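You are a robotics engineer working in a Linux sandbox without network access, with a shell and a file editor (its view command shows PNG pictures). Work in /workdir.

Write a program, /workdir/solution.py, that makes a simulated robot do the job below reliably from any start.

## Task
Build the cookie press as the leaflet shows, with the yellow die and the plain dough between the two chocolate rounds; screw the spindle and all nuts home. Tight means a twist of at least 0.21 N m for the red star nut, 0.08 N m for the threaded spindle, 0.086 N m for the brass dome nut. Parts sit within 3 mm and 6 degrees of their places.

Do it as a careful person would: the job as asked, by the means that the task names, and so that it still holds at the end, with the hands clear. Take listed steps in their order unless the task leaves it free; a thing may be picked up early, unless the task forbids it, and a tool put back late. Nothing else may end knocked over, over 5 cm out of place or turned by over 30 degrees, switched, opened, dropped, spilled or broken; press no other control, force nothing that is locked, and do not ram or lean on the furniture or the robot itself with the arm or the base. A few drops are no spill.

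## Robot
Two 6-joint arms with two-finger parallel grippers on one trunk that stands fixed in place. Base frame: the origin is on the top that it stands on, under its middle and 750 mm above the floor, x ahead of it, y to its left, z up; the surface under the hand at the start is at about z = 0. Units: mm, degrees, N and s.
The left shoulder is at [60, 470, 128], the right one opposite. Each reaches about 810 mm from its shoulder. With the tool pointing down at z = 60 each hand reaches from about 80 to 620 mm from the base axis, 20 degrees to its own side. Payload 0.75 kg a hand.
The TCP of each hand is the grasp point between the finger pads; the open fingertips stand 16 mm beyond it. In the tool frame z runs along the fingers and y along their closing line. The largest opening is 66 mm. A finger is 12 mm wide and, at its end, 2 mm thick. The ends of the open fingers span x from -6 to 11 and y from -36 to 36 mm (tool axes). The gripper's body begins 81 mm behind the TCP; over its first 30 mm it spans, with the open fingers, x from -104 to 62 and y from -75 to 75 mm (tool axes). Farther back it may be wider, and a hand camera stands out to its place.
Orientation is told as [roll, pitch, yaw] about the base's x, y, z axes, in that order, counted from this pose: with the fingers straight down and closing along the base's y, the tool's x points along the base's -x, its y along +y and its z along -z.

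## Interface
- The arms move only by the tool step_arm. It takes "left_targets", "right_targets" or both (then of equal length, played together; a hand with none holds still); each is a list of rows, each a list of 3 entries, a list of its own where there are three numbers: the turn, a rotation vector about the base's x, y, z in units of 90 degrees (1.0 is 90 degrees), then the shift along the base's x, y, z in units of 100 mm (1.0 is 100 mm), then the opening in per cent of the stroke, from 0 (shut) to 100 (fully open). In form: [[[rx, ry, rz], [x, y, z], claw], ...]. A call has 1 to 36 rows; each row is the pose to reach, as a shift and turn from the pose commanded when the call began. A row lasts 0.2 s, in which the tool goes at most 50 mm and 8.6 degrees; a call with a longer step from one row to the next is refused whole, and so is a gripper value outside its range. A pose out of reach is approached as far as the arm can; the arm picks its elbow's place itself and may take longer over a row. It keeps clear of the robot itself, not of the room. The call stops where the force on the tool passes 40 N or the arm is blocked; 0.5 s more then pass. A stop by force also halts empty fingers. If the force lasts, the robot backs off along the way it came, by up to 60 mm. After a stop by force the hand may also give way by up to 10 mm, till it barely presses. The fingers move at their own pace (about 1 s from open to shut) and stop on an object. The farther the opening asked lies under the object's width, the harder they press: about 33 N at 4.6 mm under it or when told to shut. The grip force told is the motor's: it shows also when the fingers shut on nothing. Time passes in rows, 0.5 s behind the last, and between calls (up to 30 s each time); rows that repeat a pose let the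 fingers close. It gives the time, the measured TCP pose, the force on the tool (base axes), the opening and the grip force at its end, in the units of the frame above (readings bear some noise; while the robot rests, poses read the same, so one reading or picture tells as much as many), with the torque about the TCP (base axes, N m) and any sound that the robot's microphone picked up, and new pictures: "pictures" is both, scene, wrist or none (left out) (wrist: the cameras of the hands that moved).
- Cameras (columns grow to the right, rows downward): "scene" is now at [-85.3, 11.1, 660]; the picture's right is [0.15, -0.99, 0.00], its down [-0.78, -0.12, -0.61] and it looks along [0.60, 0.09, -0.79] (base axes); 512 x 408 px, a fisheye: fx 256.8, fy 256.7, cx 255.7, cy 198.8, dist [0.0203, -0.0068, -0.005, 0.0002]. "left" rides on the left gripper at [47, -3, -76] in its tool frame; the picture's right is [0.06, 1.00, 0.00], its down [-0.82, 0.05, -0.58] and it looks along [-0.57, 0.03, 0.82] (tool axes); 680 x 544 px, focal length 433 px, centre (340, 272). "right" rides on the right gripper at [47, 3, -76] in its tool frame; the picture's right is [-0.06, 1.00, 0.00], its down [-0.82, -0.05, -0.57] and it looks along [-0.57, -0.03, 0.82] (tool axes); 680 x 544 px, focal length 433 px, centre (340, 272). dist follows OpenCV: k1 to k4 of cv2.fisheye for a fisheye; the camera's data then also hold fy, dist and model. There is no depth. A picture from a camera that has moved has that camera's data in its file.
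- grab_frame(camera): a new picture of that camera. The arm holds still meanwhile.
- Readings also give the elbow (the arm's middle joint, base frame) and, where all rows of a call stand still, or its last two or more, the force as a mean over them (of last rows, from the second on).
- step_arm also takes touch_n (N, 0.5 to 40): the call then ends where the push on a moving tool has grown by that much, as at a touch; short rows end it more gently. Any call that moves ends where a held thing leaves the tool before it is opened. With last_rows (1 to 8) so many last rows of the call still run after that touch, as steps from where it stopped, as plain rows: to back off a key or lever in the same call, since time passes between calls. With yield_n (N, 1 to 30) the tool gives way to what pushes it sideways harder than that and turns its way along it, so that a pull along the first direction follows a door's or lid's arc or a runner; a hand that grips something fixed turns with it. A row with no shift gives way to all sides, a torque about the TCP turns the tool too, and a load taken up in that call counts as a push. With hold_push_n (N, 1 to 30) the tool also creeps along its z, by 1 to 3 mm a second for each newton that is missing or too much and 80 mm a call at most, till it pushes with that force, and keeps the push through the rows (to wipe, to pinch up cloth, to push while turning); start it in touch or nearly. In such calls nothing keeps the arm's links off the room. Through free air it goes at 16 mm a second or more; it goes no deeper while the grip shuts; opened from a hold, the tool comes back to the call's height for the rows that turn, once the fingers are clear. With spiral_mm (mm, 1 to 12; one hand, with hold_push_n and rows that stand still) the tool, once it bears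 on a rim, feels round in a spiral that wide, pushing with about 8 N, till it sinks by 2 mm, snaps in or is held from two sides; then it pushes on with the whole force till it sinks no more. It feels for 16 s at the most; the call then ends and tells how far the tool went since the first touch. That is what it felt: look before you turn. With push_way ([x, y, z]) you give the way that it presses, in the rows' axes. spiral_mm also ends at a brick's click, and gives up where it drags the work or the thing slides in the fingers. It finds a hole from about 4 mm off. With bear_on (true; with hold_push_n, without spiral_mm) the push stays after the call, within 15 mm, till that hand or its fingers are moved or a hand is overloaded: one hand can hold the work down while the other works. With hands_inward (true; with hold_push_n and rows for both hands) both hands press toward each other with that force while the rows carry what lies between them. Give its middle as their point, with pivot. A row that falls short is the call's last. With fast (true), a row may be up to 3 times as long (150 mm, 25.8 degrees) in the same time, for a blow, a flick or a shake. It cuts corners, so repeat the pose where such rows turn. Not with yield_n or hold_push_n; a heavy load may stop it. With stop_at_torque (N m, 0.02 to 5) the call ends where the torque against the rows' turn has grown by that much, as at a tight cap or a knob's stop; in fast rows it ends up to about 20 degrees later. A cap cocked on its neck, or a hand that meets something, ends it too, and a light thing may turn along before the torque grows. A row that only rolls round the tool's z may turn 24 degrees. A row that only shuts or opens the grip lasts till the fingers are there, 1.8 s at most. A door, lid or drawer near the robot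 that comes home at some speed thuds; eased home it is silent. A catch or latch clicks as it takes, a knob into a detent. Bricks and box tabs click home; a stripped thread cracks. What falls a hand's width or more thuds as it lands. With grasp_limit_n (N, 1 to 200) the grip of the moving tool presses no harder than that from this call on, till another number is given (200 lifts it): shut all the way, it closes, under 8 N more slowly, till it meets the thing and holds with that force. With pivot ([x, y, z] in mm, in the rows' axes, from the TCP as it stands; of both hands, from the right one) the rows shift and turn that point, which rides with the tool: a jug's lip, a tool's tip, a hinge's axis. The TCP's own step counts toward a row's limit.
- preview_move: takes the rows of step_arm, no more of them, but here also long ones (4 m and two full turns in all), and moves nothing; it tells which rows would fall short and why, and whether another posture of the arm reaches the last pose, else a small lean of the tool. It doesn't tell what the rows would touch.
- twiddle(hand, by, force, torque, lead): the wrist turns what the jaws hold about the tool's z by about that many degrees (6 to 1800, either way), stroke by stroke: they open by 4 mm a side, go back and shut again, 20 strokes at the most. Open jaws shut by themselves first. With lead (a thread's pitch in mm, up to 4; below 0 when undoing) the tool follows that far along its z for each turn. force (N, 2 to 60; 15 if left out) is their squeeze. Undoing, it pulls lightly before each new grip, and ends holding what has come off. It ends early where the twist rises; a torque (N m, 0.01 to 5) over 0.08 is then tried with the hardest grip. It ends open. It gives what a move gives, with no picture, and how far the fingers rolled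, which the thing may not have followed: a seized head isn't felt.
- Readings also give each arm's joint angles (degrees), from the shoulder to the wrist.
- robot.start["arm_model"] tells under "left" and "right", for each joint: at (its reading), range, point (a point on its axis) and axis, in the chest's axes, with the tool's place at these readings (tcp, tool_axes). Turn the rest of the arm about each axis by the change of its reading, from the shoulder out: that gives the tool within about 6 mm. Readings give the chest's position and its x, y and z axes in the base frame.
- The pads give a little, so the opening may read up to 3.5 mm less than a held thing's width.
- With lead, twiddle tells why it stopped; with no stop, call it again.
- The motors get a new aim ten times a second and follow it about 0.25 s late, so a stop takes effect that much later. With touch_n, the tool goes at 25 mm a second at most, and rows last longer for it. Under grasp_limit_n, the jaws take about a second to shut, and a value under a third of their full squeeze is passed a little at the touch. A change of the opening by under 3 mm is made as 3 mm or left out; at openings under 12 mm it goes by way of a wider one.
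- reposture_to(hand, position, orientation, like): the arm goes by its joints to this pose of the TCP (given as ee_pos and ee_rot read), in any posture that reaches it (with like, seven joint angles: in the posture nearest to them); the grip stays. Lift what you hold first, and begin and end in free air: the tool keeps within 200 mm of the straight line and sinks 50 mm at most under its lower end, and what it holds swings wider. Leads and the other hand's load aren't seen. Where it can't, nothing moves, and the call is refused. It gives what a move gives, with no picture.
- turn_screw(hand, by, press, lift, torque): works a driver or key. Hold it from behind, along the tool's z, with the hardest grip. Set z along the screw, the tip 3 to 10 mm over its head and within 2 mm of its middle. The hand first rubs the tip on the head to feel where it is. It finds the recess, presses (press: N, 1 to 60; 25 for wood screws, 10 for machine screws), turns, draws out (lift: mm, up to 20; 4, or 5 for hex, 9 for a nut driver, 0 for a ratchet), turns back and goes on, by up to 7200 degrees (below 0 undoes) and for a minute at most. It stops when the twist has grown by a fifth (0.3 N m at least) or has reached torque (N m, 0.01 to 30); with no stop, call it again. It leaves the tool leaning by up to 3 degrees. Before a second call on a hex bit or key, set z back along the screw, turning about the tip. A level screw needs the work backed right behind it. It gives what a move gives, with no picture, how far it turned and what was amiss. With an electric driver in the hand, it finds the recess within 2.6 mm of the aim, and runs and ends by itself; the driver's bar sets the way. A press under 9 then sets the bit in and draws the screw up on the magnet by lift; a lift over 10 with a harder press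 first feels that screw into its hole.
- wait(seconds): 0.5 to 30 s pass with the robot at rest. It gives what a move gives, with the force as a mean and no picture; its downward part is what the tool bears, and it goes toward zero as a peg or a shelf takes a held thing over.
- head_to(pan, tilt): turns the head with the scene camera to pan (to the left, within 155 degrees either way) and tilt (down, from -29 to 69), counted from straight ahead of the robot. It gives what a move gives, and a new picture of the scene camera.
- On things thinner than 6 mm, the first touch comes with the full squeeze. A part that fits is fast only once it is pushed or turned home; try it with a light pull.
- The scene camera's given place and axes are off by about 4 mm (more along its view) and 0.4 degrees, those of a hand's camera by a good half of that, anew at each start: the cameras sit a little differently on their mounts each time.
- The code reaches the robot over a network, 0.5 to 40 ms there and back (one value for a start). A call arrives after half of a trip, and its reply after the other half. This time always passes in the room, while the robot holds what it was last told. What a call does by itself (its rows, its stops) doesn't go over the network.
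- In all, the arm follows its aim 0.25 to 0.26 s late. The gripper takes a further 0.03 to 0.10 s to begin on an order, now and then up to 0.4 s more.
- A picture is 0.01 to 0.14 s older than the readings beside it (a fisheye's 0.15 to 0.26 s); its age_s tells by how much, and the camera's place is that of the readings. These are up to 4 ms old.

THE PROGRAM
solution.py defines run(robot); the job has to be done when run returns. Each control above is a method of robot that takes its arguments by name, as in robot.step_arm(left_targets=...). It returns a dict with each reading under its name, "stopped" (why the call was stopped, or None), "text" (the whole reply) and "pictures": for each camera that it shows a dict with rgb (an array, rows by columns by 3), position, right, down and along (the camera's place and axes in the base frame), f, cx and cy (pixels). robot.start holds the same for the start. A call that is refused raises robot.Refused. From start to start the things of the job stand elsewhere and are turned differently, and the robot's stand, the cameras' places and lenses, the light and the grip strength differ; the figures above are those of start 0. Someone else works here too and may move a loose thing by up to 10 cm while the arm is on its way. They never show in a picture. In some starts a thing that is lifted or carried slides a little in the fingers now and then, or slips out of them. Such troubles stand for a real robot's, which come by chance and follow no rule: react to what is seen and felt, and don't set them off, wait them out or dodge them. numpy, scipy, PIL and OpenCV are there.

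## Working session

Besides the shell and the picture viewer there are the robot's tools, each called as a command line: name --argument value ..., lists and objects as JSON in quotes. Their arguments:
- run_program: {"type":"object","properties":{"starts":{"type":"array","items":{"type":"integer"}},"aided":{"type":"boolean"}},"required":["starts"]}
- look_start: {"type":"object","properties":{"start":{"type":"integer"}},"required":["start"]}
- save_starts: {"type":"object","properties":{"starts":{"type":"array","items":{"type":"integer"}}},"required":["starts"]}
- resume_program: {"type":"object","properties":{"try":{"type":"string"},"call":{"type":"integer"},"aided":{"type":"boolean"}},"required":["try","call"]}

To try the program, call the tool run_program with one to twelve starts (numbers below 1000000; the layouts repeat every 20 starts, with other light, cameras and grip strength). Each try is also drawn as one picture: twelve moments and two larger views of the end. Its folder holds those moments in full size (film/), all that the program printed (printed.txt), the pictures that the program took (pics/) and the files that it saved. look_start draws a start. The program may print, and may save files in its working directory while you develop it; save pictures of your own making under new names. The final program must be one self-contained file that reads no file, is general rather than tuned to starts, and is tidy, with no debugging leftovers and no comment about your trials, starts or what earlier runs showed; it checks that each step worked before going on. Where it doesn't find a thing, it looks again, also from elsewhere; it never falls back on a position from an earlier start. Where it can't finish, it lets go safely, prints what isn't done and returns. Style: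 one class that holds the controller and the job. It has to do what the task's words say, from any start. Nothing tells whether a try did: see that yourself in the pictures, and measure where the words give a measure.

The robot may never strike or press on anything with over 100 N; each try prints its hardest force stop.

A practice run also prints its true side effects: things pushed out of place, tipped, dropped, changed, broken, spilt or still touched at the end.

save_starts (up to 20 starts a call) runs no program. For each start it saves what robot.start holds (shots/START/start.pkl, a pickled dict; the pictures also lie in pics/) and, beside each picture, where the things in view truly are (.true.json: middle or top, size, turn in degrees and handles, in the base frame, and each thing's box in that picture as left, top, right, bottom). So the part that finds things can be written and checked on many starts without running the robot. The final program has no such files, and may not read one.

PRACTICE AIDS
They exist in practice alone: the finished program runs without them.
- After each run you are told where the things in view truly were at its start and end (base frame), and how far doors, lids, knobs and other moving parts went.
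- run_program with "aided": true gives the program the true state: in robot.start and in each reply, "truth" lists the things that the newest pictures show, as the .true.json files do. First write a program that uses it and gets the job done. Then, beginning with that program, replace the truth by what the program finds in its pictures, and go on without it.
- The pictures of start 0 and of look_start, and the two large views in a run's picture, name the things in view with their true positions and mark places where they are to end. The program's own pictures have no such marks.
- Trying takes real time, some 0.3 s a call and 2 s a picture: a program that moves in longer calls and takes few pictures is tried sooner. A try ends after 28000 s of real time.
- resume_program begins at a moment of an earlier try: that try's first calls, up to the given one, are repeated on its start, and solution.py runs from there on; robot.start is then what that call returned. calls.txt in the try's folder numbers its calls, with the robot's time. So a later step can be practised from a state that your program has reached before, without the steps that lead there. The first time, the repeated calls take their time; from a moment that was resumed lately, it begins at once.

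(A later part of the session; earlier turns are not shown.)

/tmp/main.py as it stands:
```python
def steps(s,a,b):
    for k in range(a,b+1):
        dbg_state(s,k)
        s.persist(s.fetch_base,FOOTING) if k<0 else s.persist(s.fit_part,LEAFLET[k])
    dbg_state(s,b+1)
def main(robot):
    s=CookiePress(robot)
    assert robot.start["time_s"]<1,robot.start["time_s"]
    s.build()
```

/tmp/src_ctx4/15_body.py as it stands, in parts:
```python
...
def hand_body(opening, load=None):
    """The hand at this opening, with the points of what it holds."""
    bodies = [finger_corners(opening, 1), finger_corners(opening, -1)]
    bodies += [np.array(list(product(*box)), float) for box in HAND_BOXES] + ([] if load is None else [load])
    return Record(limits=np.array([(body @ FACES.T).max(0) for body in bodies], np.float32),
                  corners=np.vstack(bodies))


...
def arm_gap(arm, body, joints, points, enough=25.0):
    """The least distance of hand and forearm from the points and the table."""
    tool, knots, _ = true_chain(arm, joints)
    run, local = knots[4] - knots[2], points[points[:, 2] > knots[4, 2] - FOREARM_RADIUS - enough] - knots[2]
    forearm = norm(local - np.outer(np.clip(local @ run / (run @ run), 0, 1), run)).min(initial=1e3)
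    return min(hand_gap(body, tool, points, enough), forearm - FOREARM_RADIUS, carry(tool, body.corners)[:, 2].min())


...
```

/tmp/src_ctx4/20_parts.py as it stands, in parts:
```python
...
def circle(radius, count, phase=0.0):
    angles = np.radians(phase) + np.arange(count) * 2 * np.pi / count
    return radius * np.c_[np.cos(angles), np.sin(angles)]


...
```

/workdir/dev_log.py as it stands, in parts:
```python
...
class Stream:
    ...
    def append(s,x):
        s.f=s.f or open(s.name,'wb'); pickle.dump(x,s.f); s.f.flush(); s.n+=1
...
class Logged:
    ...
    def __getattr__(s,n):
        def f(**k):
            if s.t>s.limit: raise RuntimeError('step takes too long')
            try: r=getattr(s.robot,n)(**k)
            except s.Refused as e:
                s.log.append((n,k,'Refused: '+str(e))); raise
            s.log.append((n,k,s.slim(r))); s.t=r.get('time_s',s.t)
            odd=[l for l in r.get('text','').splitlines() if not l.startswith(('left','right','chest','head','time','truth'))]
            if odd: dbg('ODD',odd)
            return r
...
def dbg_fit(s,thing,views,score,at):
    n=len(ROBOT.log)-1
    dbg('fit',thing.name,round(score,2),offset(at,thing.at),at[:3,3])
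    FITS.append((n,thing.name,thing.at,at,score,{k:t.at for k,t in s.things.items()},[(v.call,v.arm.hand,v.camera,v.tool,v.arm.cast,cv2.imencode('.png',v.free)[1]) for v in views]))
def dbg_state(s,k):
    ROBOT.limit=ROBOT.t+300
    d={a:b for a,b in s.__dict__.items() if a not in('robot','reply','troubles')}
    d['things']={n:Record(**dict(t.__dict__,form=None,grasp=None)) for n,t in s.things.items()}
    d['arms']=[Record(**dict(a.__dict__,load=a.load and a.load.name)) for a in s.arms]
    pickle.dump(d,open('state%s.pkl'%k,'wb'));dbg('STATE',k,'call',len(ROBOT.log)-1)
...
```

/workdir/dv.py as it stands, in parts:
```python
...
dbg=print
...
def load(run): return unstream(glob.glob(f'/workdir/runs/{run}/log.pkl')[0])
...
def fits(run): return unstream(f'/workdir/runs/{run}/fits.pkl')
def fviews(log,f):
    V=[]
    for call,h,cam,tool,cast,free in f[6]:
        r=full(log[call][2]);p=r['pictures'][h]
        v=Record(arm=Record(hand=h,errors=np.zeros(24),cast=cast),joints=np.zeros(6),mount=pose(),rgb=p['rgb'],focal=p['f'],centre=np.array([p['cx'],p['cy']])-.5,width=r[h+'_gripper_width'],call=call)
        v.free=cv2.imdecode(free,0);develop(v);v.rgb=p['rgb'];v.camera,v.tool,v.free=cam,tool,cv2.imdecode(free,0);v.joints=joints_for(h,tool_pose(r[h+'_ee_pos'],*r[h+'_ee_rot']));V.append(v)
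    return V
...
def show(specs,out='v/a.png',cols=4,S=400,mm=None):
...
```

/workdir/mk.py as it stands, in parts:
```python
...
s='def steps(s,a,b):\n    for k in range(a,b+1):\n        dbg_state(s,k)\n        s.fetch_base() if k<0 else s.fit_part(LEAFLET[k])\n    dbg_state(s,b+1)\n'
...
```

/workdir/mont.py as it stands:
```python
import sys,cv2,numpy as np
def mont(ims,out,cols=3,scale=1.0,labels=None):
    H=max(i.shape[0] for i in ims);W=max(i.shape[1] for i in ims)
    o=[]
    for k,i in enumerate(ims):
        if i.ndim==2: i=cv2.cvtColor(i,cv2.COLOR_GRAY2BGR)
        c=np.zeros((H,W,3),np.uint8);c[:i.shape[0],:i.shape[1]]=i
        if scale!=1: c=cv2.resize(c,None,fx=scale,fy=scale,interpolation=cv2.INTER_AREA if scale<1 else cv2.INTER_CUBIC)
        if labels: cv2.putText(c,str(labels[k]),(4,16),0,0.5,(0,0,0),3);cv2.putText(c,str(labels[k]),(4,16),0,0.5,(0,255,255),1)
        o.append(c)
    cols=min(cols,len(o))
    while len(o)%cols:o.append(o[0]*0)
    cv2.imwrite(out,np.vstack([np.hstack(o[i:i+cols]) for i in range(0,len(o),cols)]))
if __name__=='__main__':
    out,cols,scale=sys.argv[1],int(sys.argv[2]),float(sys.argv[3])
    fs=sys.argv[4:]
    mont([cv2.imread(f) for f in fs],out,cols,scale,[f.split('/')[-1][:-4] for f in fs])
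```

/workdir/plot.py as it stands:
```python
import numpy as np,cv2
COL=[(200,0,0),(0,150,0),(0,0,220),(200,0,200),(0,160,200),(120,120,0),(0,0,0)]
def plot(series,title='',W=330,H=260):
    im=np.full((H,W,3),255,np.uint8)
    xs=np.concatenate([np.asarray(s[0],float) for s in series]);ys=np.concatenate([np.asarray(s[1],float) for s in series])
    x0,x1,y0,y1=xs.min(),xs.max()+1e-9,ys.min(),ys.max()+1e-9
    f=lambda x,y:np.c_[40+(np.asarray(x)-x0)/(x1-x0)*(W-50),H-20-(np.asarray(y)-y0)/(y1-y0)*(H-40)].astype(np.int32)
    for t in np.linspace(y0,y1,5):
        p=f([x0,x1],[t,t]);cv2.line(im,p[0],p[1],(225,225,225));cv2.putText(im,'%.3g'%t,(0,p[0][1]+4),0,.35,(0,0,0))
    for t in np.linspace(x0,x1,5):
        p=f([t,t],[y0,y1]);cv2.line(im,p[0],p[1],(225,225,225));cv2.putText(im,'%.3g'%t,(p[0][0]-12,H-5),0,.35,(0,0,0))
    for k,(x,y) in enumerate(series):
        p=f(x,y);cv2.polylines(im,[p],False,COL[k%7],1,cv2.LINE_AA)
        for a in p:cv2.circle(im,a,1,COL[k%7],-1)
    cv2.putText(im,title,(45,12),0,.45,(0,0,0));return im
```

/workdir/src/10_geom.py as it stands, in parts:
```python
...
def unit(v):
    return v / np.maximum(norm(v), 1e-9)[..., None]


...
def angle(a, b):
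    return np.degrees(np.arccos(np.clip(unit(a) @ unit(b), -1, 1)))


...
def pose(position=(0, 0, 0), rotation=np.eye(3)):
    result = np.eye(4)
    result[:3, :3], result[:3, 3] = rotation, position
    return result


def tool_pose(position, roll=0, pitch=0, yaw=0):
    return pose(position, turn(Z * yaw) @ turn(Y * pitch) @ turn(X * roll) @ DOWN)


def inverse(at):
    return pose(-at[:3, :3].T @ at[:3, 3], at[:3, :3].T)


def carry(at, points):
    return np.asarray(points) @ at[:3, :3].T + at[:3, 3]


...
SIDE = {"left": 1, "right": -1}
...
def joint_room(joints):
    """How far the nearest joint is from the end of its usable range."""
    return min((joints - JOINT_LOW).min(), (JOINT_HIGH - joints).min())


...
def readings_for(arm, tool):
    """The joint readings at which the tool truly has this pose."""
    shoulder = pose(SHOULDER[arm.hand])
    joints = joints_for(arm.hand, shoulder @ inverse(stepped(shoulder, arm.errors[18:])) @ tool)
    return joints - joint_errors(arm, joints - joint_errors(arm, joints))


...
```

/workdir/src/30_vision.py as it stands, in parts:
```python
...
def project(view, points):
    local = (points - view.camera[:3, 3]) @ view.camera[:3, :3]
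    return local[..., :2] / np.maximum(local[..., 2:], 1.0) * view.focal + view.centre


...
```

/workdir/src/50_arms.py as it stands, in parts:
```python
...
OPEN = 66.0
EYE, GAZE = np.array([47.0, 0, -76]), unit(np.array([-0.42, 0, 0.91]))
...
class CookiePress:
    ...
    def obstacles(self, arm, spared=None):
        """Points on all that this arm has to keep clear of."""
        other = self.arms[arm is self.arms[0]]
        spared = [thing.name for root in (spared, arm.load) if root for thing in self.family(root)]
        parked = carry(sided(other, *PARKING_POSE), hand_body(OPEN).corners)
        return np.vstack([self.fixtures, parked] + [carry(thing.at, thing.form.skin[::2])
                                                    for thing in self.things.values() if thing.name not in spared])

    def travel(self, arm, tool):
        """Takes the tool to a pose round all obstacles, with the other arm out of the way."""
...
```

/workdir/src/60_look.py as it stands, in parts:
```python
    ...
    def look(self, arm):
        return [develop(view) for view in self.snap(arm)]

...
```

```bash
cd /workdir
sed -i 's/if s.t>s.limit:/if s.t>s.limit or s.t>2700:/; s/^def dbg_more().*/def dbg_more(): pass/; s/ROBOT.limit=ROBOT.t+300/ROBOT.limit=ROBOT.t+330/' dev_log.py
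./lv 023_start7 | grep -v "settle\|travel\|option" | awk '/STATE 12/{f=1} f' | head -90 | cut -c1-125 | awk '!/roll/ || NR%3==0'
```

```text
[545 873s] STATE 12 call 545
[545 873s] within star nut 1 [-197.96 -224.84 -174.34] 0.2
[547 878s] fit star nut 1 0.77 [-0.03 0.87 0.06 0. 0. 0.12] [319.92 266.36 10.56]
[549 880s] feel [-0.47 -0.67 -12.3 -0.34 -0.41 -0.35] 0.0 [0.3,0.9,1.7] 42.0
[550 881s] feel [-0.66 -1. -4.16 -0.31 -0.2 -0.32] 0.0 [0.7,-0.6,2.8] 42.0
[551 882s] feel [-0.88 -0.42 0.12 0.17 0.21 -0.38] 0.0 [-0.2,-0.6,2.5] 42.0
[556 887s] gripped star nut 1 26.6 32.6
[559 894s] fit star nut 1 0.71 [0.86 0.55 -0.19 0.08 0.33 -0.05] [102.38 63.55 222.87]
[561 896s] fit star nut 1 0.72 [0.19 -0. -0.28 0.16 0.05 -0.1] [123.2 50.67 216.87]
[563 899s] fit star nut 1 0.73 [0.22 -0.09 0.2 0.02 0.03 -0.06] [78.39 62.29 241.66]
[563 899s] fit base 0.73 [-0.23 0.12 0.02 -0.04 -0.02 -0.07] [161.99 56.72 -0.6]
[565 903s] feel [0.8 0.76 -6.06 0.11 -0.01 -0.03] 0.0 [-0.4,-8.7,3.2] 26.6
[566 904s] feel [-0.2 0.8 -1.28 0.19 0.3 -0.01] 0.0 [0.1,-6.7,1.9] 26.6
[567 905s] feel [0.49 -0.17 0.11 0. 0.09 0.1] 0.0 [-0.7,-5.4,1.2] 26.6
[568 906s] feel [0.49 0.14 -1.79 0. 0.09 0.1] 1.2 [0.1,-4.7,1.5] 26.6
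[569 906s] feel [0.52 -0.15 -1.29 0. 0.09 0.13] 1.0 [0.1,-5.4,3.4] 26.6
[570 907s] feel [0.43 0.05 0.01 -0. 0.09 0.14] 0.6 [-0.2,-4,3.2] 26.6
[570 907s] entered star nut 1 6.0 [-0.43 -0.05 9.99 0. -0.09 -0.14]
[571 908s] feel [-0.16 -0.11 -8.28 0.1 0.09 -0.09] 1.4 [0.2,-6.5,6.8] 26.6
[572 909s] feel [-0.17 -0.02 -8.24 0.6 0.12 -0.08] 3.9 [-0.5,-6,9] 26.6
[572 909s] lowered star nut 1 [0.17 0.02 8.24 -0.6 -0.12 0.08]
[572 909s] STATE star nut 1 call 572
[578 918s] feel [-0.19 -0.06 -17.29 0.18 -0.17 0.32] 0.0 [-0.9,-3.8,2.3] 45.6
[579 919s] feel [-0.37 -1.22 -10.92 -0.13 -0.14 -0.16] 1.0 [0.7,-3,3.1] 45.6
[580 920s] feel [0.09 -0.04 -3.79 0.15 -0.25 -0.12] 1.2 [-1.2,-2.4,2.7] 45.6
[581 921s] feel [0.02 0.19 -0.18 0.24 -0.29 0.] 0.6 [-0.6,-1.8,2.8] 45.6
[582 922s] gripped star nut 1 26.6 33.9
[587 930s] feel [-0.76 1.17 -18.58 0.21 -0.07 0.2] 1.6 [0.6,-2.3,3.3] 45.6
[588 931s] feel [-0.74 0.31 -10.42 -0.1 -0.05 -0.07] 0.8 [0.4,-1.9,2.4] 45.6
[589 932s] feel [-0.16 0.21 -3.21 -0.17 -0.24 -0.03] 0.9 [0.6,-1.7,2.2] 45.6
[590 933s] feel [-0.77 0.01 1.48 -0.22 -0.11 -0.11] 0.0 [0.8,-2.3,2.7] 45.6
[594 937s] gripped star nut 1 26.6 33.5
[599 944s] feel [0.01 -0.81 -12.84 -0.32 -0.08 0.23] 0.0 [0.5,-3.1,2.7] 45.6
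[600 945s] feel [0.25 0.14 -6.32 -0.13 -0.14 -0.13] 0.8 [0.3,-3.2,3.5] 45.6
[601 946s] feel [0.37 0.36 -1.32 -0.13 -0.14 -0.11] 0.9 [0.1,-3.7,1.9] 45.6
[602 947s] feel [-0.13 -0.39 0.76 -0.32 -0.07 -0.1] 0.0 [1.5,-2.3,1.6] 45.6
[603 948s] gripped star nut 1 26.6 33.3
[608 956s] feel [-0.89 0.58 -16.6 0.33 0.22 0.01] 0.8 [1.5,-8.3,2.7] 45.6
[609 957s] feel [-0.53 0.25 -8.71 0.16 0.07 -0.05] 0.2 [1.2,-4.5,2.7] 45.6
[610 958s] feel [-0.41 0.5 -1.8 0.29 0.13 -0.02] 0.4 [1.7,-4.6,2.3] 45.6
[611 959s] feel [-0.07 -0.24 -0.61 0.13 -0.02 -0.01] 0.6 [0.9,-4.7,2.3] 45.6
[612 960s] gripped star nut 1 26.6 33.0
[617 968s] feel [-0.23 -0.81 -14.55 -0.42 -0.05 0.22] 0.0 [1.9,-2,3] 45.6
[618 968s] feel [0.32 0.42 -8.43 -0.36 -0.17 0.15] 1.2 [0.6,-0.9,2.4] 45.6
[619 969s] feel [0.68 0.11 1.86 -0.48 -0.23 0.1] 0.0 [1.1,-8.6,1.9] 45.6
[625 976s] gripped star nut 1 26.6 32.4
[630 984s] feel [-0. 0.73 -14.71 0.03 -0. 0.23] 0.0 [0.7,-8.5,3.1] 45.6
[631 984s] feel [0.04 -0.48 -6.73 -0.1 -0.06 0.27] 0.0 [0.7,-3.3,0] 45.6
[632 986s] feel [0.06 0.39 -0.81 0.12 -0.03 0.2] 0.0 [-0.1,-3.4,1.6] 45.6
[633 987s] gripped star nut 1 26.6 32.6
[634 988s] roll q6 26 [98.3 64.9 199.4] [0.1 0.2] [0.6,-4.6,2.7] T 0.01 26.6 ([98,62,202],-170,0)
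[638 994s] feel [-0.18 -0.06 -12.75 -0.38 0.05 0.04] 0.0 [-0.3,-4,2.8] 45.6
[639 995s] feel [-0.35 -0.15 -4.96 -0.38 0.05 0.07] 0.0 [0.7,-7.8,2.7] 45.6
[640 996s] feel [-0.44 -0.65 0.23 -0.47 0.08 -0.] 0.0 [0,-9.1,2.1] 45.6
[642 998s] gripped star nut 1 26.6 33.3
[647 1006s] feel [-0.24 1.72 -17.99 0.25 0.02 0.21] 1.8 [-0.4,-1.2,3.9] 45.6
[648 1007s] feel [0.09 -0.63 -9.36 -0.51 -0.01 0.14] 0.6 [0.1,-2.3,2.9] 45.6
[649 1008s] feel [-0.17 -0.52 -1.16 -0.51 -0.01 0.08] 0.0 [-0.3,-1.7,2] 45.6
[650 1009s] feel [0.15 0.03 0.26 -0.32 -0.08 0.1] 0.0 [-0.2,-2.5,2.6] 45.6
[651 1010s] gripped star nut 1 26.6 33.0
[656 1018s] feel [0.58 1.06 -14.01 -0. -0.09 -0.07] 0.2 [0.6,-8.6,3.4] 45.6
[657 1019s] feel [-0.52 0.22 -5.25 -0.25 0.11 -0.03] 0.0 [0.4,-8.3,2.4] 45.6
[658 1020s] feel [-0.51 0.47 -0.14 -0.12 0.17 -0.01] 0.0 [1.1,-7.1,1] 45.6
[664 1026s] gripped star nut 1 26.6 32.5
[669 1033s] feel [-0.09 -0.17 -14.76 -0.31 0.23 0.12] 0.0 [1.7,-7.8,2.7] 45.6
[670 1034s] feel [1.01 0.25 -5.11 0.13 -0.03 0.08] 0.0 [0.2,-8.5,2.3] 45.6
[671 1035s] feel [0.17 0.92 -2.7 0.42 0.18 -0.01] 1.7 [0.2,-4.5,3.6] 45.6
[672 1036s] feel [0.07 0.39 1.28 0.23 0.25 0.01] 0.0 [0.4,-5.9,2.3] 45.6
[675 1039s] gripped star nut 1 26.6 33.4
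[680 1047s] feel [-0.24 0.5 -18.23 -0.03 0.13 -0.09] 2.5 [0.1,-0.6,3.1] 45.6
[681 1048s] feel [0.82 0.59 -9.64 -0.19 -0.02 -0.05] 1.2 [0.4,-1.8,2.4] 45.6
[682 1049s] feel [0.47 0.57 -2.64 -0.32 -0.08 -0.01] 1.6 [-0.4,-1.1,2.3] 45.6
[683 1050s] feel [-0.38 -0.07 2.02 -0.53 0.21 -0.] 0.0 [-0.4,-8.1,1.8] 45.6
[688 1055s] gripped star nut 1 26.6 32.8
[693 1062s] feel [0.8 -0.21 -14.14 -0.33 -0.09 0.23] 0.0 [-0.4,-3.3,1.8] 45.6
[694 1063s] feel [0.11 -0.31 -5.76 -0.38 0.05 0.06] 0.0 [0.4,-3.7,2.3] 45.6
[695 1064s] feel [0.23 0.21 -0.96 -0.38 0.05 -0.01] 0.0 [1,-3.1,2.1] 45.6
[696 1065s] gripped star nut 1 26.6 32.1
[697 1066s] roll q6 26 [98. 63.9 199.5] [-0.1 0.3] [1.7,-3,4.9] T 0.05 26.6 ([98,62,202],-170,0)
```

```bash
cd /workdir; ./lv 023_start1 | grep -v "travel" | awk '/STATE 2/{f=1} f' | head -42 | cut -c1-125;  ./lv 023_start0 | grep -v "travel" | awk -F'[][ ]' '$2>238 && $2<260' | cut -c1-125
```

```text
[180 336s] STATE 2 call 180
[180 336s] option right 0 0.61 1.22 [40. 8. 31. -1. 50. -3.] [35. 33. -12. -1. 69. -13.]
[180 336s] option right -10 0.63 0.92 [39. 2. 39. 0. 38. -5.] [35. 26. -0. -2. 54. 8.]
[180 336s] option right 10 0.59 1.27 [39. 14. 23. 0. 63. 10.] [30. 33. -13. 9. 71. 79.]
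[180 336s] option right -20 0.74 0.92 [39. -2. 47. 4. 25. -9.] [35. 21. 10. -4. 38. 9.]
[180 336s] option right 20 0.61 1.1 [38. 20. 15. 1. 74. 9.] [28. 25. 4. 19. 50. 118.]
[180 336s] option right -30 0.84 0.91 [58. 11. 32. -36. 58. 127.] [30. 18. 18. 21. 27. -35.]
[180 336s] option right 30 0.67 1.26 [34. 26. 9. 8. 83. 18.] [24. 23. 10. 35. 44. 102.]
[180 336s] within yellow die [-151.33 -64.23 -13.27] 0.0
[183 346s] fit yellow die 0.78 [-0.24 0.39 -0.26 -0. 0. 0.] [315.99 -261.2 9.7]
[185 349s] feel [1.08 1.3 -17.78 -0.12 0.3 -0.1] 0.0 [2.2,-0.6,2.9] 59.2
[186 350s] feel [1.38 0.54 -9.78 0.17 -0.13 -0.01] 0.0 [1,-0.4,3.7] 59.2
[187 350s] feel [-0.46 -0.68 -2.68 0.12 -0.04 0.02] 0.0 [0.3,0.7,3] 59.2
[188 351s] feel [-0.42 -0.54 0.13 0.06 0.18 0.05] 0.0 [1,-0.3,3.9] 59.2
[188 351s] settle [-0.42 -0.54 0.13 0.06 0.18 0.05]
[189 352s] settle [0. -0.22 0.53 0.13 0.1 0.05]
[190 354s] gripped yellow die 43.5 32.5
[193 358s] fit yellow die 0.64 [-0.2 0.39 -0.16 -0.38 0.71 -0.01] [469.14 -196.54 62.93]
[195 360s] fit yellow die 0.64 [-0.14 0.04 -0.19 -0.04 0.36 -0.03] [464.77 -185.8 81.92]
[197 363s] fit yellow die 0.66 [0.09 0.14 0.22 0.15 0.02 -0.03] [504.7 -225.32 83.55]
[197 363s] fit cup 0.86 [-0.24 0.34 -0.23 0.02 -0. -0.] [467.31 -197.01 9.99]
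[199 366s] feel [-2.21 -0.01 -8.97 -0.32 0.53 -0.29] 0.0 [0.8,1,3.3] 43.5
[200 367s] feel [0.82 1.49 -2.92 0.34 -0.49 0.22] 0.0 [-4.7,-4.1,1.3] 43.5
[201 368s] feel [-0.78 -0.83 -1.9 -0.11 -0.05 -0.01] 1.3 [-0.5,0.5,2.5] 43.5
[202 369s] feel [-1.18 -1.49 -1. -0.33 0.17 -0.02] 1.8 [2.5,1.4,1.8] 43.5
[202 369s] settle [-1.18 -1.49 -1. -0.33 0.17 -0.02]
[203 370s] settle [-0.37 0.16 -0.1 0.11 -0.04 -0.06]
[204 371s] feel [-0.7 -0. -3.29 0.07 0.05 -0.04] 2.4 [1.2,0.7,1.9] 43.5
[205 372s] feel [-1.58 0.02 -2.88 0.07 0.27 -0.12] 4.6 [1.6,-0.2,5.6] 42.8
[206 375s] stir 1.5 [-0.32 -0.54 -0.1]
[207 376s] feel [-1.82 0.1 -2.77 0.02 0.36 -0.31] 6.7 [-1.7,-1.2,5.6] 43.2
[208 379s] stir 2.5 [1.25 2.5 -0.32]
[209 380s] feel [-3.07 -2.39 -2.36 -0.4 0.94 -0.51] 8.2 [3.6,2.9,8] 42.8
[210 382s] stir 3.5 [0.56 0.16 0.6]
[211 383s] feel [-3.3 -2.11 -2.85 -0.45 1.03 -0.51] 11.0 [3.1,2.7,7.4] 42.8
[211 383s] entered yellow die 3.1 [3.3 2.11 13.85 0.45 -1.03 0.51]
[211 383s] lowered yellow die [3.3 2.11 -0.65 0.45 -1.03 0.]
[217 392s] fit yellow die 0.68 [3.24 4.6 0.61 -1.24 -4.08 43.11] [470.56 -192.42 23.61]
[217 392s] within yellow die [3.24 4.6 0.61] 4.2
[217 392s] SETBACK yellow die the yellow die is not on its seat
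[221 400s] fit yellow die 0.81 [-4.86 -0.83 13.28 -3.67 -3.24 24.69] [465.69 -193.25 36.88]
[225 408s] fit cup 0.82 [-0.96 2.11 0.78 0.6 0.16 0.07] [466.36 -194.9 10.77]
[240 432s] feel [-1.04 0.11 -3.28 -0.12 -0.1 0.07] 0.0 [0.9,0.7,2.4] 43.4
[241 433s] feel [-1.37 0.08 -2.78 -0.22 0. 0.09] 2.1 [-0.1,-0.7,3] 43.4
[242 434s] feel [-0.68 1.03 3.62 0.37 -0.31 -0.18] 0.0 [-3.8,-3.2,-0.4] 43.4
[242 434s] settle [-0.68 1.03 3.62 0.37 -0.31 -0.18]
[243 435s] settle [-1.27 -0.28 -0.18 -0.12 -0. -0.01]
[244 436s] settle [-0.53 -0.91 -0.57 -0.22 -0.1 0.06]
[245 436s] settle [0.13 -0.37 -0.36 -0.13 -0.3 -0.08]
[246 437s] feel [0.5 0.24 -0.27 -0.13 -0.2 0.13] 0.0 [7.5,6.7,-1.3] 43.4
[247 438s] feel [0.24 0.08 -3.77 -0.32 -0. -0.03] 2.6 [6,6.9,1] 43.4
[248 439s] feel [-0.33 -0.5 -3.77 -0.52 0.2 0.01] 5.6 [5.9,5.7,4.4] 43.4
[249 442s] stir 1.5 [-0.13 0.57 0.2]
[250 443s] feel [-0.9 -1.25 -3.38 -0.6 0.69 -0.08] 8.3 [6,3.7,4.1] 43.4
[251 446s] stir 2.5 [0.1 0.47 -0.19]
[252 449s] stir 3.5 [-0.58 1.21 0.58]
[253 450s] feel [-0.16 -2.05 -3.28 -0.6 0.88 -0.34] 11.2 [-3.7,-3.1,2.8] 43.4
[253 450s] entered yellow die 2.7 [0.16 2.05 14.28 0.6 -0.88 0.34]
[253 450s] lowered yellow die [0.16 2.05 -0.22 0.6 -0.88 -0.]
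[259 459s] fit yellow die 0.79 [-2.65 1.71 7.44 10.66 -10. 22.74] [438.95 -87.29 30.19]
[259 459s] within yellow die [-2.64 1.72 7.44] 14.5
[259 459s] SETBACK yellow die the yellow die is not on its seat
```

```bash
cd /workdir; ./lv 023_start2 | grep -v "travel\|option\|settle" | awk -F'[][ ]' '$2>284 && $2<337' | grep -v feel | cut -c1-125; echo; ./lv 023_start3 | grep -v "travel\|option\|settle" | awk -F'[][ ]' '$2>316 && $2<407' | grep -v "feel.* 0\.[0-9] \[" | cut -c1-125
```

```text
[287 514s] fit barrel 0.75 [-0.79 0.33 -0.17 0.67 0.25 -0.12] [169.78 58.62 74.18]
[287 514s] within barrel [-0.69 0.49 -0.17] 0.7
[287 514s] STATE 5 call 287
[287 514s] within chocolate dough 1 [-198.99 -403.51 -62.64] 0.3
[289 521s] fit chocolate dough 1 0.68 [0.19 -0.02 -0.2 -0. 0. -0.] [401.75 -326.73 9.7]
[299 533s] gripped chocolate dough 1 32.2 2.5
[302 540s] fit chocolate dough 1 0.46 [0.56 0.95 0.37 -0. 0. -0.] [172.49 61.18 176.55]
[304 543s] fit chocolate dough 1 0.5 [0.5 2.03 -0.37 -0.09 0.04 -0.07] [131.38 84.97 168.73]
[306 546s] fit chocolate dough 1 0.47 [0.57 1.04 0.4 -0. 0. -0.] [192.56 55.51 168.35]
[306 546s] fit barrel 0.74 [0.25 0.06 -0.26 -0.06 -0.01 0.01] [170.03 58.68 73.92]
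[314 556s] entered chocolate dough 1 5.0 [-0.31 0.11 74.98 0.22 0.09 -0.39]
[314 556s] lowered chocolate dough 1 [-0.31 0.11 0.98 0.22 0.09 -0.]
[320 565s] fit chocolate dough 1 0.55 [-3.7 3.58 -1.93 4.44 1.59 71.61] [166.33 62.26 71.99]
[320 565s] within chocolate dough 1 [1.02 5.04 -1.94] 4.2
[320 565s] SETBACK chocolate dough 1 the chocolate dough 1 is not on its seat
[324 572s] fit chocolate dough 1 0.71 [0.32 -3.75 2.11 -0.07 -1.47 -7.8] [166.65 58.51 74.1]
[328 579s] fit base 0.72 [-0.5 -0.79 0.68 0.42 0.07 0.17] [169.07 57.23 -0.12]
[328 579s] within chocolate dough 1 [-0.43 3.5 -0.95] 3.2
[328 579s] SETBACK chocolate dough 1 the chocolate dough 1 cannot be gripped
[332 588s] fit chocolate dough 1 0.7 [-0.1 0.1 -0.15 -0.18 0.06 0.41] [166.55 58.61 73.95]
[336 595s] fit base 0.74 [-0.08 0.54 -0.23 0.23 0.21 0.01] [169.54 56.9 0.09]
[336 595s] within chocolate dough 1 [-0.68 3.71 -0.71] 3.1
[336 595s] SETBACK chocolate dough 1 the chocolate dough 1 cannot be gripped

[318 559s] feel [-0.26 -0.77 -2.21 0.98 -0.29 0.03] 1.5 [0.9,0.3,2.1] 31.7
[319 560s] entered chocolate dough 1 9.9 [0.4 0.9 70.1 -0.8 0.21 0.05]
[319 560s] lowered chocolate dough 1 [0.4 0.9 -3.9 -0.8 0.21 0.01]
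[324 576s] fit chocolate dough 1 0.24 [-0.73 0.36 -1.42 -0.62 0.12 0.09] [144.17 56.2 73.14]
[326 582s] fit chocolate dough 1 0.31 [-0.67 -1.56 -0.45 -0.15 0.36 0.16] [144.23 54.28 74.11]
[326 582s] SETBACK chocolate dough 1 the chocolate dough 1 is not on its seat
[330 589s] fit chocolate dough 1 0.73 [-0.34 -1.52 -0.4 0.44 0.77 0.31] [144.55 54.32 74.16]
[334 596s] fit base 0.56 [-0.07 -0.74 -0.56 -0.09 -0.17 -0.12] [146.08 56.15 -0.89]
[334 596s] within chocolate dough 1 [-0.76 -0.66 -0.77] 0.9
[334 596s] STATE 6 call 334
[334 596s] within plain dough [-112.36 -338.52 -84.52] 0.6
[336 603s] fit plain dough 0.0 [-0.43 0.13 -0.01 -0. -0. -0.] [359.21 -228.38 9.63]
[336 603s] SETBACK plain dough the plain dough is no longer there
[341 620s] fit plain dough 0.01 [0.2 -0.04 0.11 -0.03 0.04 -0.] [359.83 -228.55 9.75]
[343 626s] fit plain dough 0.01 [0.63 -0.3 0.27 0.03 0.17 0.] [360.26 -228.81 9.92]
[347 634s] search plain dough 0.68 (array([384.71,-256.91, 20.73]),np.float64(0))
[351 642s] fit base 0.52 [0.07 0.12 -0.02 0.02 -0.02 -0.02] [145.8 56.47 0.02]
[351 642s] within plain dough [-121.45 -375.36 -84.09] 0.6
[351 642s] within plain dough [-121.45 -375.36 -84.09] 0.6
[353 650s] fit plain dough 0.69 [0.27 0.36 -0.12 -0. -0. -0.] [384.99 -256.55 9.62]
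[355 652s] feel [3.85 -5.59 -30.41 -1.4 1.37 -0.05] 4.5 [-5.4,0.6,15.7] 50.9
[355 652s] SETBACK plain dough something is in the way to the plain dough
[361 661s] fit plain dough 0.83 [0.15 -0.2 0. 0.48 -1.36 -0.19] [385.14 -256.75 9.62]
[365 670s] fit base 0.8 [0.05 0.2 -0.26 -0.01 -0.02 0.06] [145.81 56.64 -0.26]
[365 670s] within plain dough [-121.94 -375.47 -83.84] 0.5
[365 670s] within plain dough [-121.94 -375.47 -83.84] 0.5
[367 676s] fit plain dough 0.68 [0.26 -0.02 -0.13 0. 0. 0.] [385.15 -256.93 9.7]
[378 688s] gripped plain dough 32.0 3.2
[381 696s] fit plain dough 0.41 [-0.63 1.9 -0.08 0.15 0.02 0.06] [146.8 57.31 177.44]
[383 699s] fit plain dough 0.44 [0.2 2.33 -0.37 0.21 0.21 0.03] [119.76 67.64 169.97]
[385 702s] fit plain dough 0.4 [0.66 1.04 0.46 -0. 0. -0.] [188.79 50.23 170.76]
[385 702s] fit barrel 0.16 [1.09 4.25 -0.17 -0.12 -0.18 1.16] [145.56 59.85 74.51]
[391 710s] feel [-0.02 -0.57 -1.96 0.05 -0.36 0.05] 1.4 [0.7,1.6,3.6] 32.0
[392 711s] feel [0.34 -0.7 -0.95 -0.04 -0.32 0.06] 1.9 [0.5,2.2,2.1] 32.3
[392 711s] entered plain dough 5.0 [-0.34 0.7 52.95 0.04 0.32 -0.06]
[392 711s] lowered plain dough [-0.34 0.7 0.95 0.04 0.32 0.]
[398 719s] fit plain dough 0.82 [-3.13 3.57 0. 0.9 1.12 -17.11] [141.34 58.97 96.68]
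[398 719s] within plain dough [1.17 4.6 -0.03] 1.3
[398 719s] SETBACK plain dough the plain dough is not on its seat
[402 724s] fit plain dough 0.85 [0.07 0.71 -0.47 0.3 -0.26 -0.51] [141.42 59.68 96.21]
[406 731s] fit base 0.8 [0.09 0.05 -0.13 -0.01 -0.03 -0.02] [145.86 56.68 -0.35]
[406 731s] within plain dough [1.74 4.94 -0.46] 1.4
[406 731s] SETBACK plain dough the plain dough cannot be gripped
```

```bash
cd /workdir; ./lv 023_start3 | grep  "search\|level" | cut -c1-125 | head -24; ./lv 023_start3 | grep -v "travel\|option\|settle" | awk '/STATE 4/{f=1} /entered choc/{f=0} f' | grep -v "feel.* 0\.[0-9] \[" | cut -c1-125
cat > /tmp/a.py <<'E'
from dv import *
show([('023_start3','barrel',240,292),('023_start2','choc',300,307)],cols=5,S=300)
E
./py /tmp/a.py
```

```text
[38 76s] search base 0.88 (array([396.74, 85.53, 98.51]),np.float64(0))
[38 76s] search cradle 0.95 (array([250.28,388.47, 13.93]),np.float64(0))
[38 76s] search bridge 0.94 (array([327.96,393.72, 18.69]),np.float64(0))
[38 76s] search cup 0.94 (array([344.44,-69.04, 24.12]),np.float64(0))
[38 76s] search hand grip 0.83 (array([413.57,274.22, 13.66]),np.float64(0))
[38 76s] search yellow die 0.95 (array([264.81,-212.11, 13.54]),np.float64(0))
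[38 76s] search red die 0.95 (array([265.56,-140.18, 13.28]),np.float64(0))
[38 76s] search blue die 0.94 (array([264.07,-284.32, 13.84]),np.float64(0))
[38 76s] search dish 0.9 (array([266.49,-68.22, 16.3]),np.float64(0))
[38 76s] search chocolate dough 1 0.92 (array([343.62,-141.18, 19.8]),np.float64(0))
[38 76s] search chocolate dough 2 0.92 (array([341.96,-285.38, 20.59]),np.float64(0))
[38 76s] search plain dough 0.9 (array([359.43,-228.49, 19.95]),np.float64(0))
[38 76s] search star nut 1 0.87 (array([315.89,263.57, 17.2]),np.float64(0))
[38 76s] search star nut 2 0.81 (array([254.1 ,259.29, 17.38]),np.float64(0))
[38 76s] search piston 0.89 (array([451.85,-210.47, 21.94]),np.float64(0))
[38 76s] search dome nut 0.84 (array([420.29,-286.15, 20.6]),np.float64(0))
[38 76s] search spacer 1 0.79 (array([414.99,402.69, 63.3]),np.float64(0))
[38 76s] search spacer 2 0.77 (array([411.22,457.52, 63.43]),np.float64(0))
[38 76s] search barrel 0.73 (array([419.88,-121.9 , 48.93]),np.float64(0))
[38 76s] search holder 0.86 (array([419.08,337.64, 20.74]),np.float64(0))
[38 76s] search spindle 0.54 (array([373.78,355.79, 24.1]),np.float64(90))
[38 76s] level [-0.23 -0.09 -0.23] [-0.9 0.74 0.69 0.5 -0.59 -0.01 -0.52 -0.03 -0.93 -0.26 0.42 -0.57 0.2 0.27 0.37 0.93 -0.3
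[79 155s] search base 0.85 (array([172.28,115.52,100.15]),np.float64(0))
[106 212s] search base 0.86 (array([145.68, 56.58,100.78]),np.float64(0))
[262 472s] STATE 4 call 262
[262 472s] within barrel [90.03 -315.51 -59.23] 0.8
[264 480s] fit barrel 0.7 [-0.24 0.52 -0.29 0.04 -0.02 -0.] [419.55 -121.34 9.71]
[268 484s] feel [-0.88 0.05 -2.19 -0. 0.15 0.27] 1.0 [-1.9,-1.7,1.9] 58.9
[270 487s] gripped barrel 44.2 13.9
[273 494s] fit barrel 0.79 [-0.95 0.97 0.19 0.3 -0.07 0.01] [143.35 55.58 104.68]
[275 496s] fit barrel 0.66 [0.13 0.11 0.05 0.04 -0. 0.] [121.32 55.1 98.96]
[277 499s] fit barrel 0.64 [-0.06 0.11 0.09 -0.01 0.01 -0.] [168.18 63.77 98.49]
[277 499s] fit cup 0.59 [0.13 -0.39 0.16 0.01 -0.01 -0.01] [145.08 55.92 52.04]
[280 504s] feel [0.53 0.01 -3.76 -0.1 -0.01 -0.01] 2.2 [2,8.7,1.8] 44.2
[281 505s] feel [0.54 -0.4 -2.26 -0.19 -0.03 0.] 3.7 [1.8,7.3,2.7] 44.2
[282 506s] feel [0.53 -0.49 -1.06 -0.19 -0.03 0.01] 4.2 [1.4,6.4,2.2] 44.2
[285 511s] stir 1.5 [0.46 -0.32 -2.41]
[286 512s] feel [0.01 -1.77 -4.62 -0.53 0.09 0.17] 5.0 [1.9,8.1,1.9] 44.2
[287 513s] feel [-0.12 -1.74 -1.12 -0.53 0.09 0.18] 5.2 [0.3,6.3,2.2] 44.2
[288 514s] feel [-0. -1.76 0.08 -0.62 0.07 0.19] 4.8 [0.6,6.4,1.7] 44.2
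[288 514s] entered barrel 6.1 [0. 1.76 1.92 0.62 -0.07 -0.19]
[288 514s] lowered barrel [0. 1.76 1.92 0.63 -0.07 -0.01]
[294 522s] fit barrel 0.75 [-0.27 0.02 0.3 0.31 -0.69 -0.35] [145.1 55.82 74.34]
[294 522s] within barrel [-0.2 0.2 0.3] 0.8
[294 522s] STATE 5 call 294
[294 522s] within chocolate dough 1 [-51.02 -275.55 -62.17] 0.6
[296 527s] fit chocolate dough 1 0.68 [-0.19 0.51 -0.18 -0. 0. -0.] [343.43 -140.69 9.61]
[302 536s] gripped chocolate dough 1 31.7 3.5
[305 543s] fit chocolate dough 1 0.46 [1.15 0.1 0.06 -0.21 -0. 0.21] [144.34 56.15 176.52]
[307 546s] fit chocolate dough 1 0.51 [0.94 2.18 -0.9 -0.02 0.04 -0.03] [103.83 76.31 193.36]
[309 548s] fit chocolate dough 1 0.51 [-0.2 -0.35 -0.15 0. -0. 0.] [189.03 54.11 167.45]
[309 548s] fit barrel 0.78 [-0.21 0.02 0.22 -0.05 -0.04 -0.02] [144.9 55.84 74.56]
[312 553s] feel [-0.97 -0.17 -1.78 0.52 -0.1 0.11] 1.0 [-0.3,-0.9,1.7] 31.7
[318 559s] feel [-0.26 -0.77 -2.21 0.98 -0.29 0.03] 1.5 [0.9,0.3,2.1] 31.7
```

View /workdir/v/a.png

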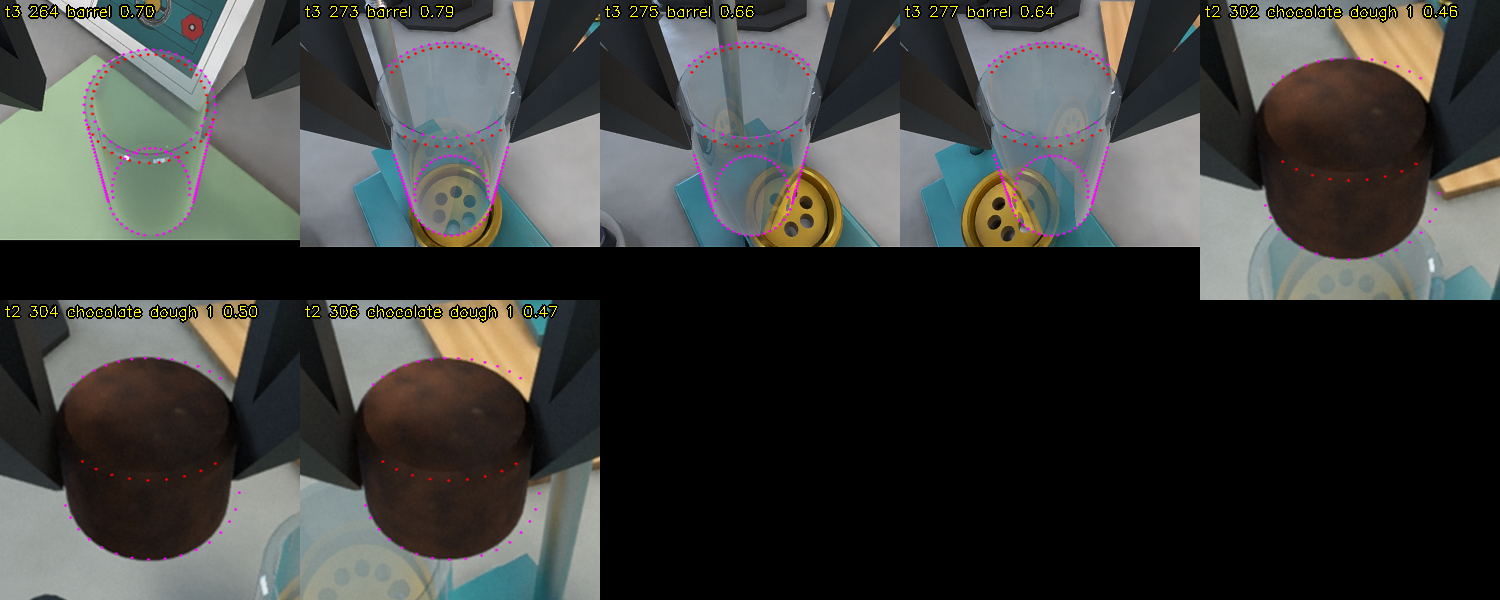

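```bash
cd /workdir; cat > /tmp/a.py <<'E'
from dv import *
log=load('023_start3');print([(i,log[i][2]['right_gripper_width']) for i in range(318,360,2)])
E
./py /tmp/a.py
cat > exp/mast.py <<'E'
for arm in s.arms:
    for z in (120,280,380):
        for side in (0,1):
            point=np.array([-15,0,z]);opts=[]
            for d,pitch,yaw in product((200,260,320),range(-80,61,15),range(-180,180,15)):
                tool=tool_pose(point,0,pitch,yaw)@pose(-EYE-d*GAZE);q=readings_for(arm,tool)
                if joint_room(q)>3 and tool[2,3]>150:
                    e=unit(carry(tool,EYE)-point)
                    opts.append((angle(e,[X,Y*SIDE[arm.hand]][side]),tool,q))
            opts.sort(key=lambda o:o[0]);pts=s.obstacles(arm)
            for c,tool,q in opts:
                if arm_gap(arm,hand_body(OPEN),q,pts,60)>45:
                    dbg(arm.hand,z,side,c);s.travel(arm,tool);v=s.look(arm);dbg_fit(s,s.things['base'],v,0,s.things['base'].at);break
    break
E
python mk.py 16 "023_start5:-1:0:exp/mast.py"
```

```text
[(318, 31.7), (320, 35.2), (322, 35.2), (324, 35.2), (326, 35.2), (328, 35.2), (330, 35.2), (332, 35.2), (334, 35.2), (336, 35.2), (338, 35.2), (340, 35.2), (342, 35.2), (344, 35.2), (346, 35.2), (348, 35.2), (350, 35.2), (352, 50.2), (354, 50.6), (356, 50.6), (358, 58.6)]
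runs/023_start5 -1 call 38 (add the resumed calls) t 74
```

resume_program --try "023_start5" --call 38 --aided true

```text
start 5: the program ran to its end; ended at 117 s after 12 calls; force stops 0; side effects: none; picture: runs/024_start5/film.png
truly, at the start (base frame, mm): cookie press base middle [395.0, 142.0, 101.0], turned -91.0 degrees; drip dish middle [238.0, 9.0, 18.0], turned 180.0 degrees; cradle plate middle [242.0, 525.0, 14.0], turned 127.0 degrees; brass die cup middle [345.0, -17.0, 25.0], turned -90.0 degrees; yellow flower die middle [267.0, -161.0, 15.0], turned -90.0 degrees; clear press barrel middle [423.0, -17.0, 50.0], turned -90.0 degrees; chocolate dough round middle [345.0, -89.0, 21.0], turned -90.0 degrees; plain dough round middle [360.0, -152.0, 21.0], turned 89.0 degrees; chocolate dough round middle [354.0, -221.0, 21.0], turned 83.0 degrees; white piston middle [426.0, -112.0, 23.0], turned -83.0 degrees; spacer tube middle [430.0, 500.0, 65.0], turned -90.0 degrees; spacer tube middle [430.0, 445.0, 65.0], turned -90.0 degrees; press bridge middle [343.0, 442.0, 20.0], turned -90.0 degrees; black hand grip middle [420.0, 317.0, 16.0], turned -90.0 degrees; red star nut middle [258.0, 333.0, 19.0], turned -173.0 degrees; red star nut middle [320.0, 329.0, 19.0], turned 132.0 degrees
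truly, at the end (base frame, mm): cookie press base middle [395.0, 142.0, 101.0], turned -91.0 degrees; drip dish middle [238.0, 9.0, 18.0], turned 180.0 degrees; cradle plate middle [242.0, 525.0, 14.0], turned 127.0 degrees; brass die cup middle [345.0, -17.0, 25.0], turned -90.0 degrees; yellow flower die middle [267.0, -161.0, 15.0], turned -90.0 degrees; clear press barrel middle [423.0, -17.0, 50.0], turned -90.0 degrees; chocolate dough round middle [345.0, -89.0, 21.0], turned -90.0 degrees; plain dough round middle [360.0, -152.0, 21.0], turned 89.0 degrees; chocolate dough round middle [354.0, -221.0, 21.0], turned 83.0 degrees; white piston middle [426.0, -112.0, 23.0], turned -83.0 degrees; spacer tube middle [430.0, 500.0, 65.0], turned -90.0 degrees; spacer tube middle [430.0, 445.0, 65.0], turned -90.0 degrees; black hand grip middle [420.0, 317.0, 16.0], turned -90.0 degrees; brass dome nut middle [407.0, -163.0, 21.0], turned 168.0 degrees; green tea towel middle [289.0, -409.0, 21.0], its own corners [[374.0, -512.0, 7.0], [255.0, -427.0, 1.0], [187.0, -326.0, 35.0], [401.0, -447.0, 18.0]], 19% lying open; blue bar die middle [267.0, -233.0, 15.0], turned -90.0 degrees
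```

```bash
cd /workdir; cat > /tmp/a.py <<'E'
from dv import *
run='024_start5';log=load(run);ims=[]
for f in fits(run):
    for v in fviews(log,f):
        im=np.ascontiguousarray(v.rgb[...,::-1]);im=(255*(im/255.)**.6).astype('u1')
        e=v.camera[:3,3];print(e)
        side=abs(e[1])>abs(e[0])
        for z in range(0,520,50):
            for u in range(-80,61,20):
                P=np.array([u,0,z] if side else [0,u,z],float)
                if carry(inverse(v.camera),P)[2]<30: continue
                p=project(v,P);cv2.circle(im,p.astype(int),3,(0,0,255) if u==0 else (0,255,255),-1)
                if u==60: cv2.putText(im,('x' if side else 'y')+str(z),p.astype(int),0,.6,(0,255,0),2)
        ims.append(cv2.resize(im,(544,435)))
mont(ims,'v/a.png',3)
E
./py /tmp/a.py
```

```text
[175.57   5.48 172.61]
[-20.47 188.02 174.31]
[180.42   4.82 281.02]
[-17.97 196.77 283.2 ]
[172.84   4.45 330.78]
[-16.73 198.08 381.68]
```

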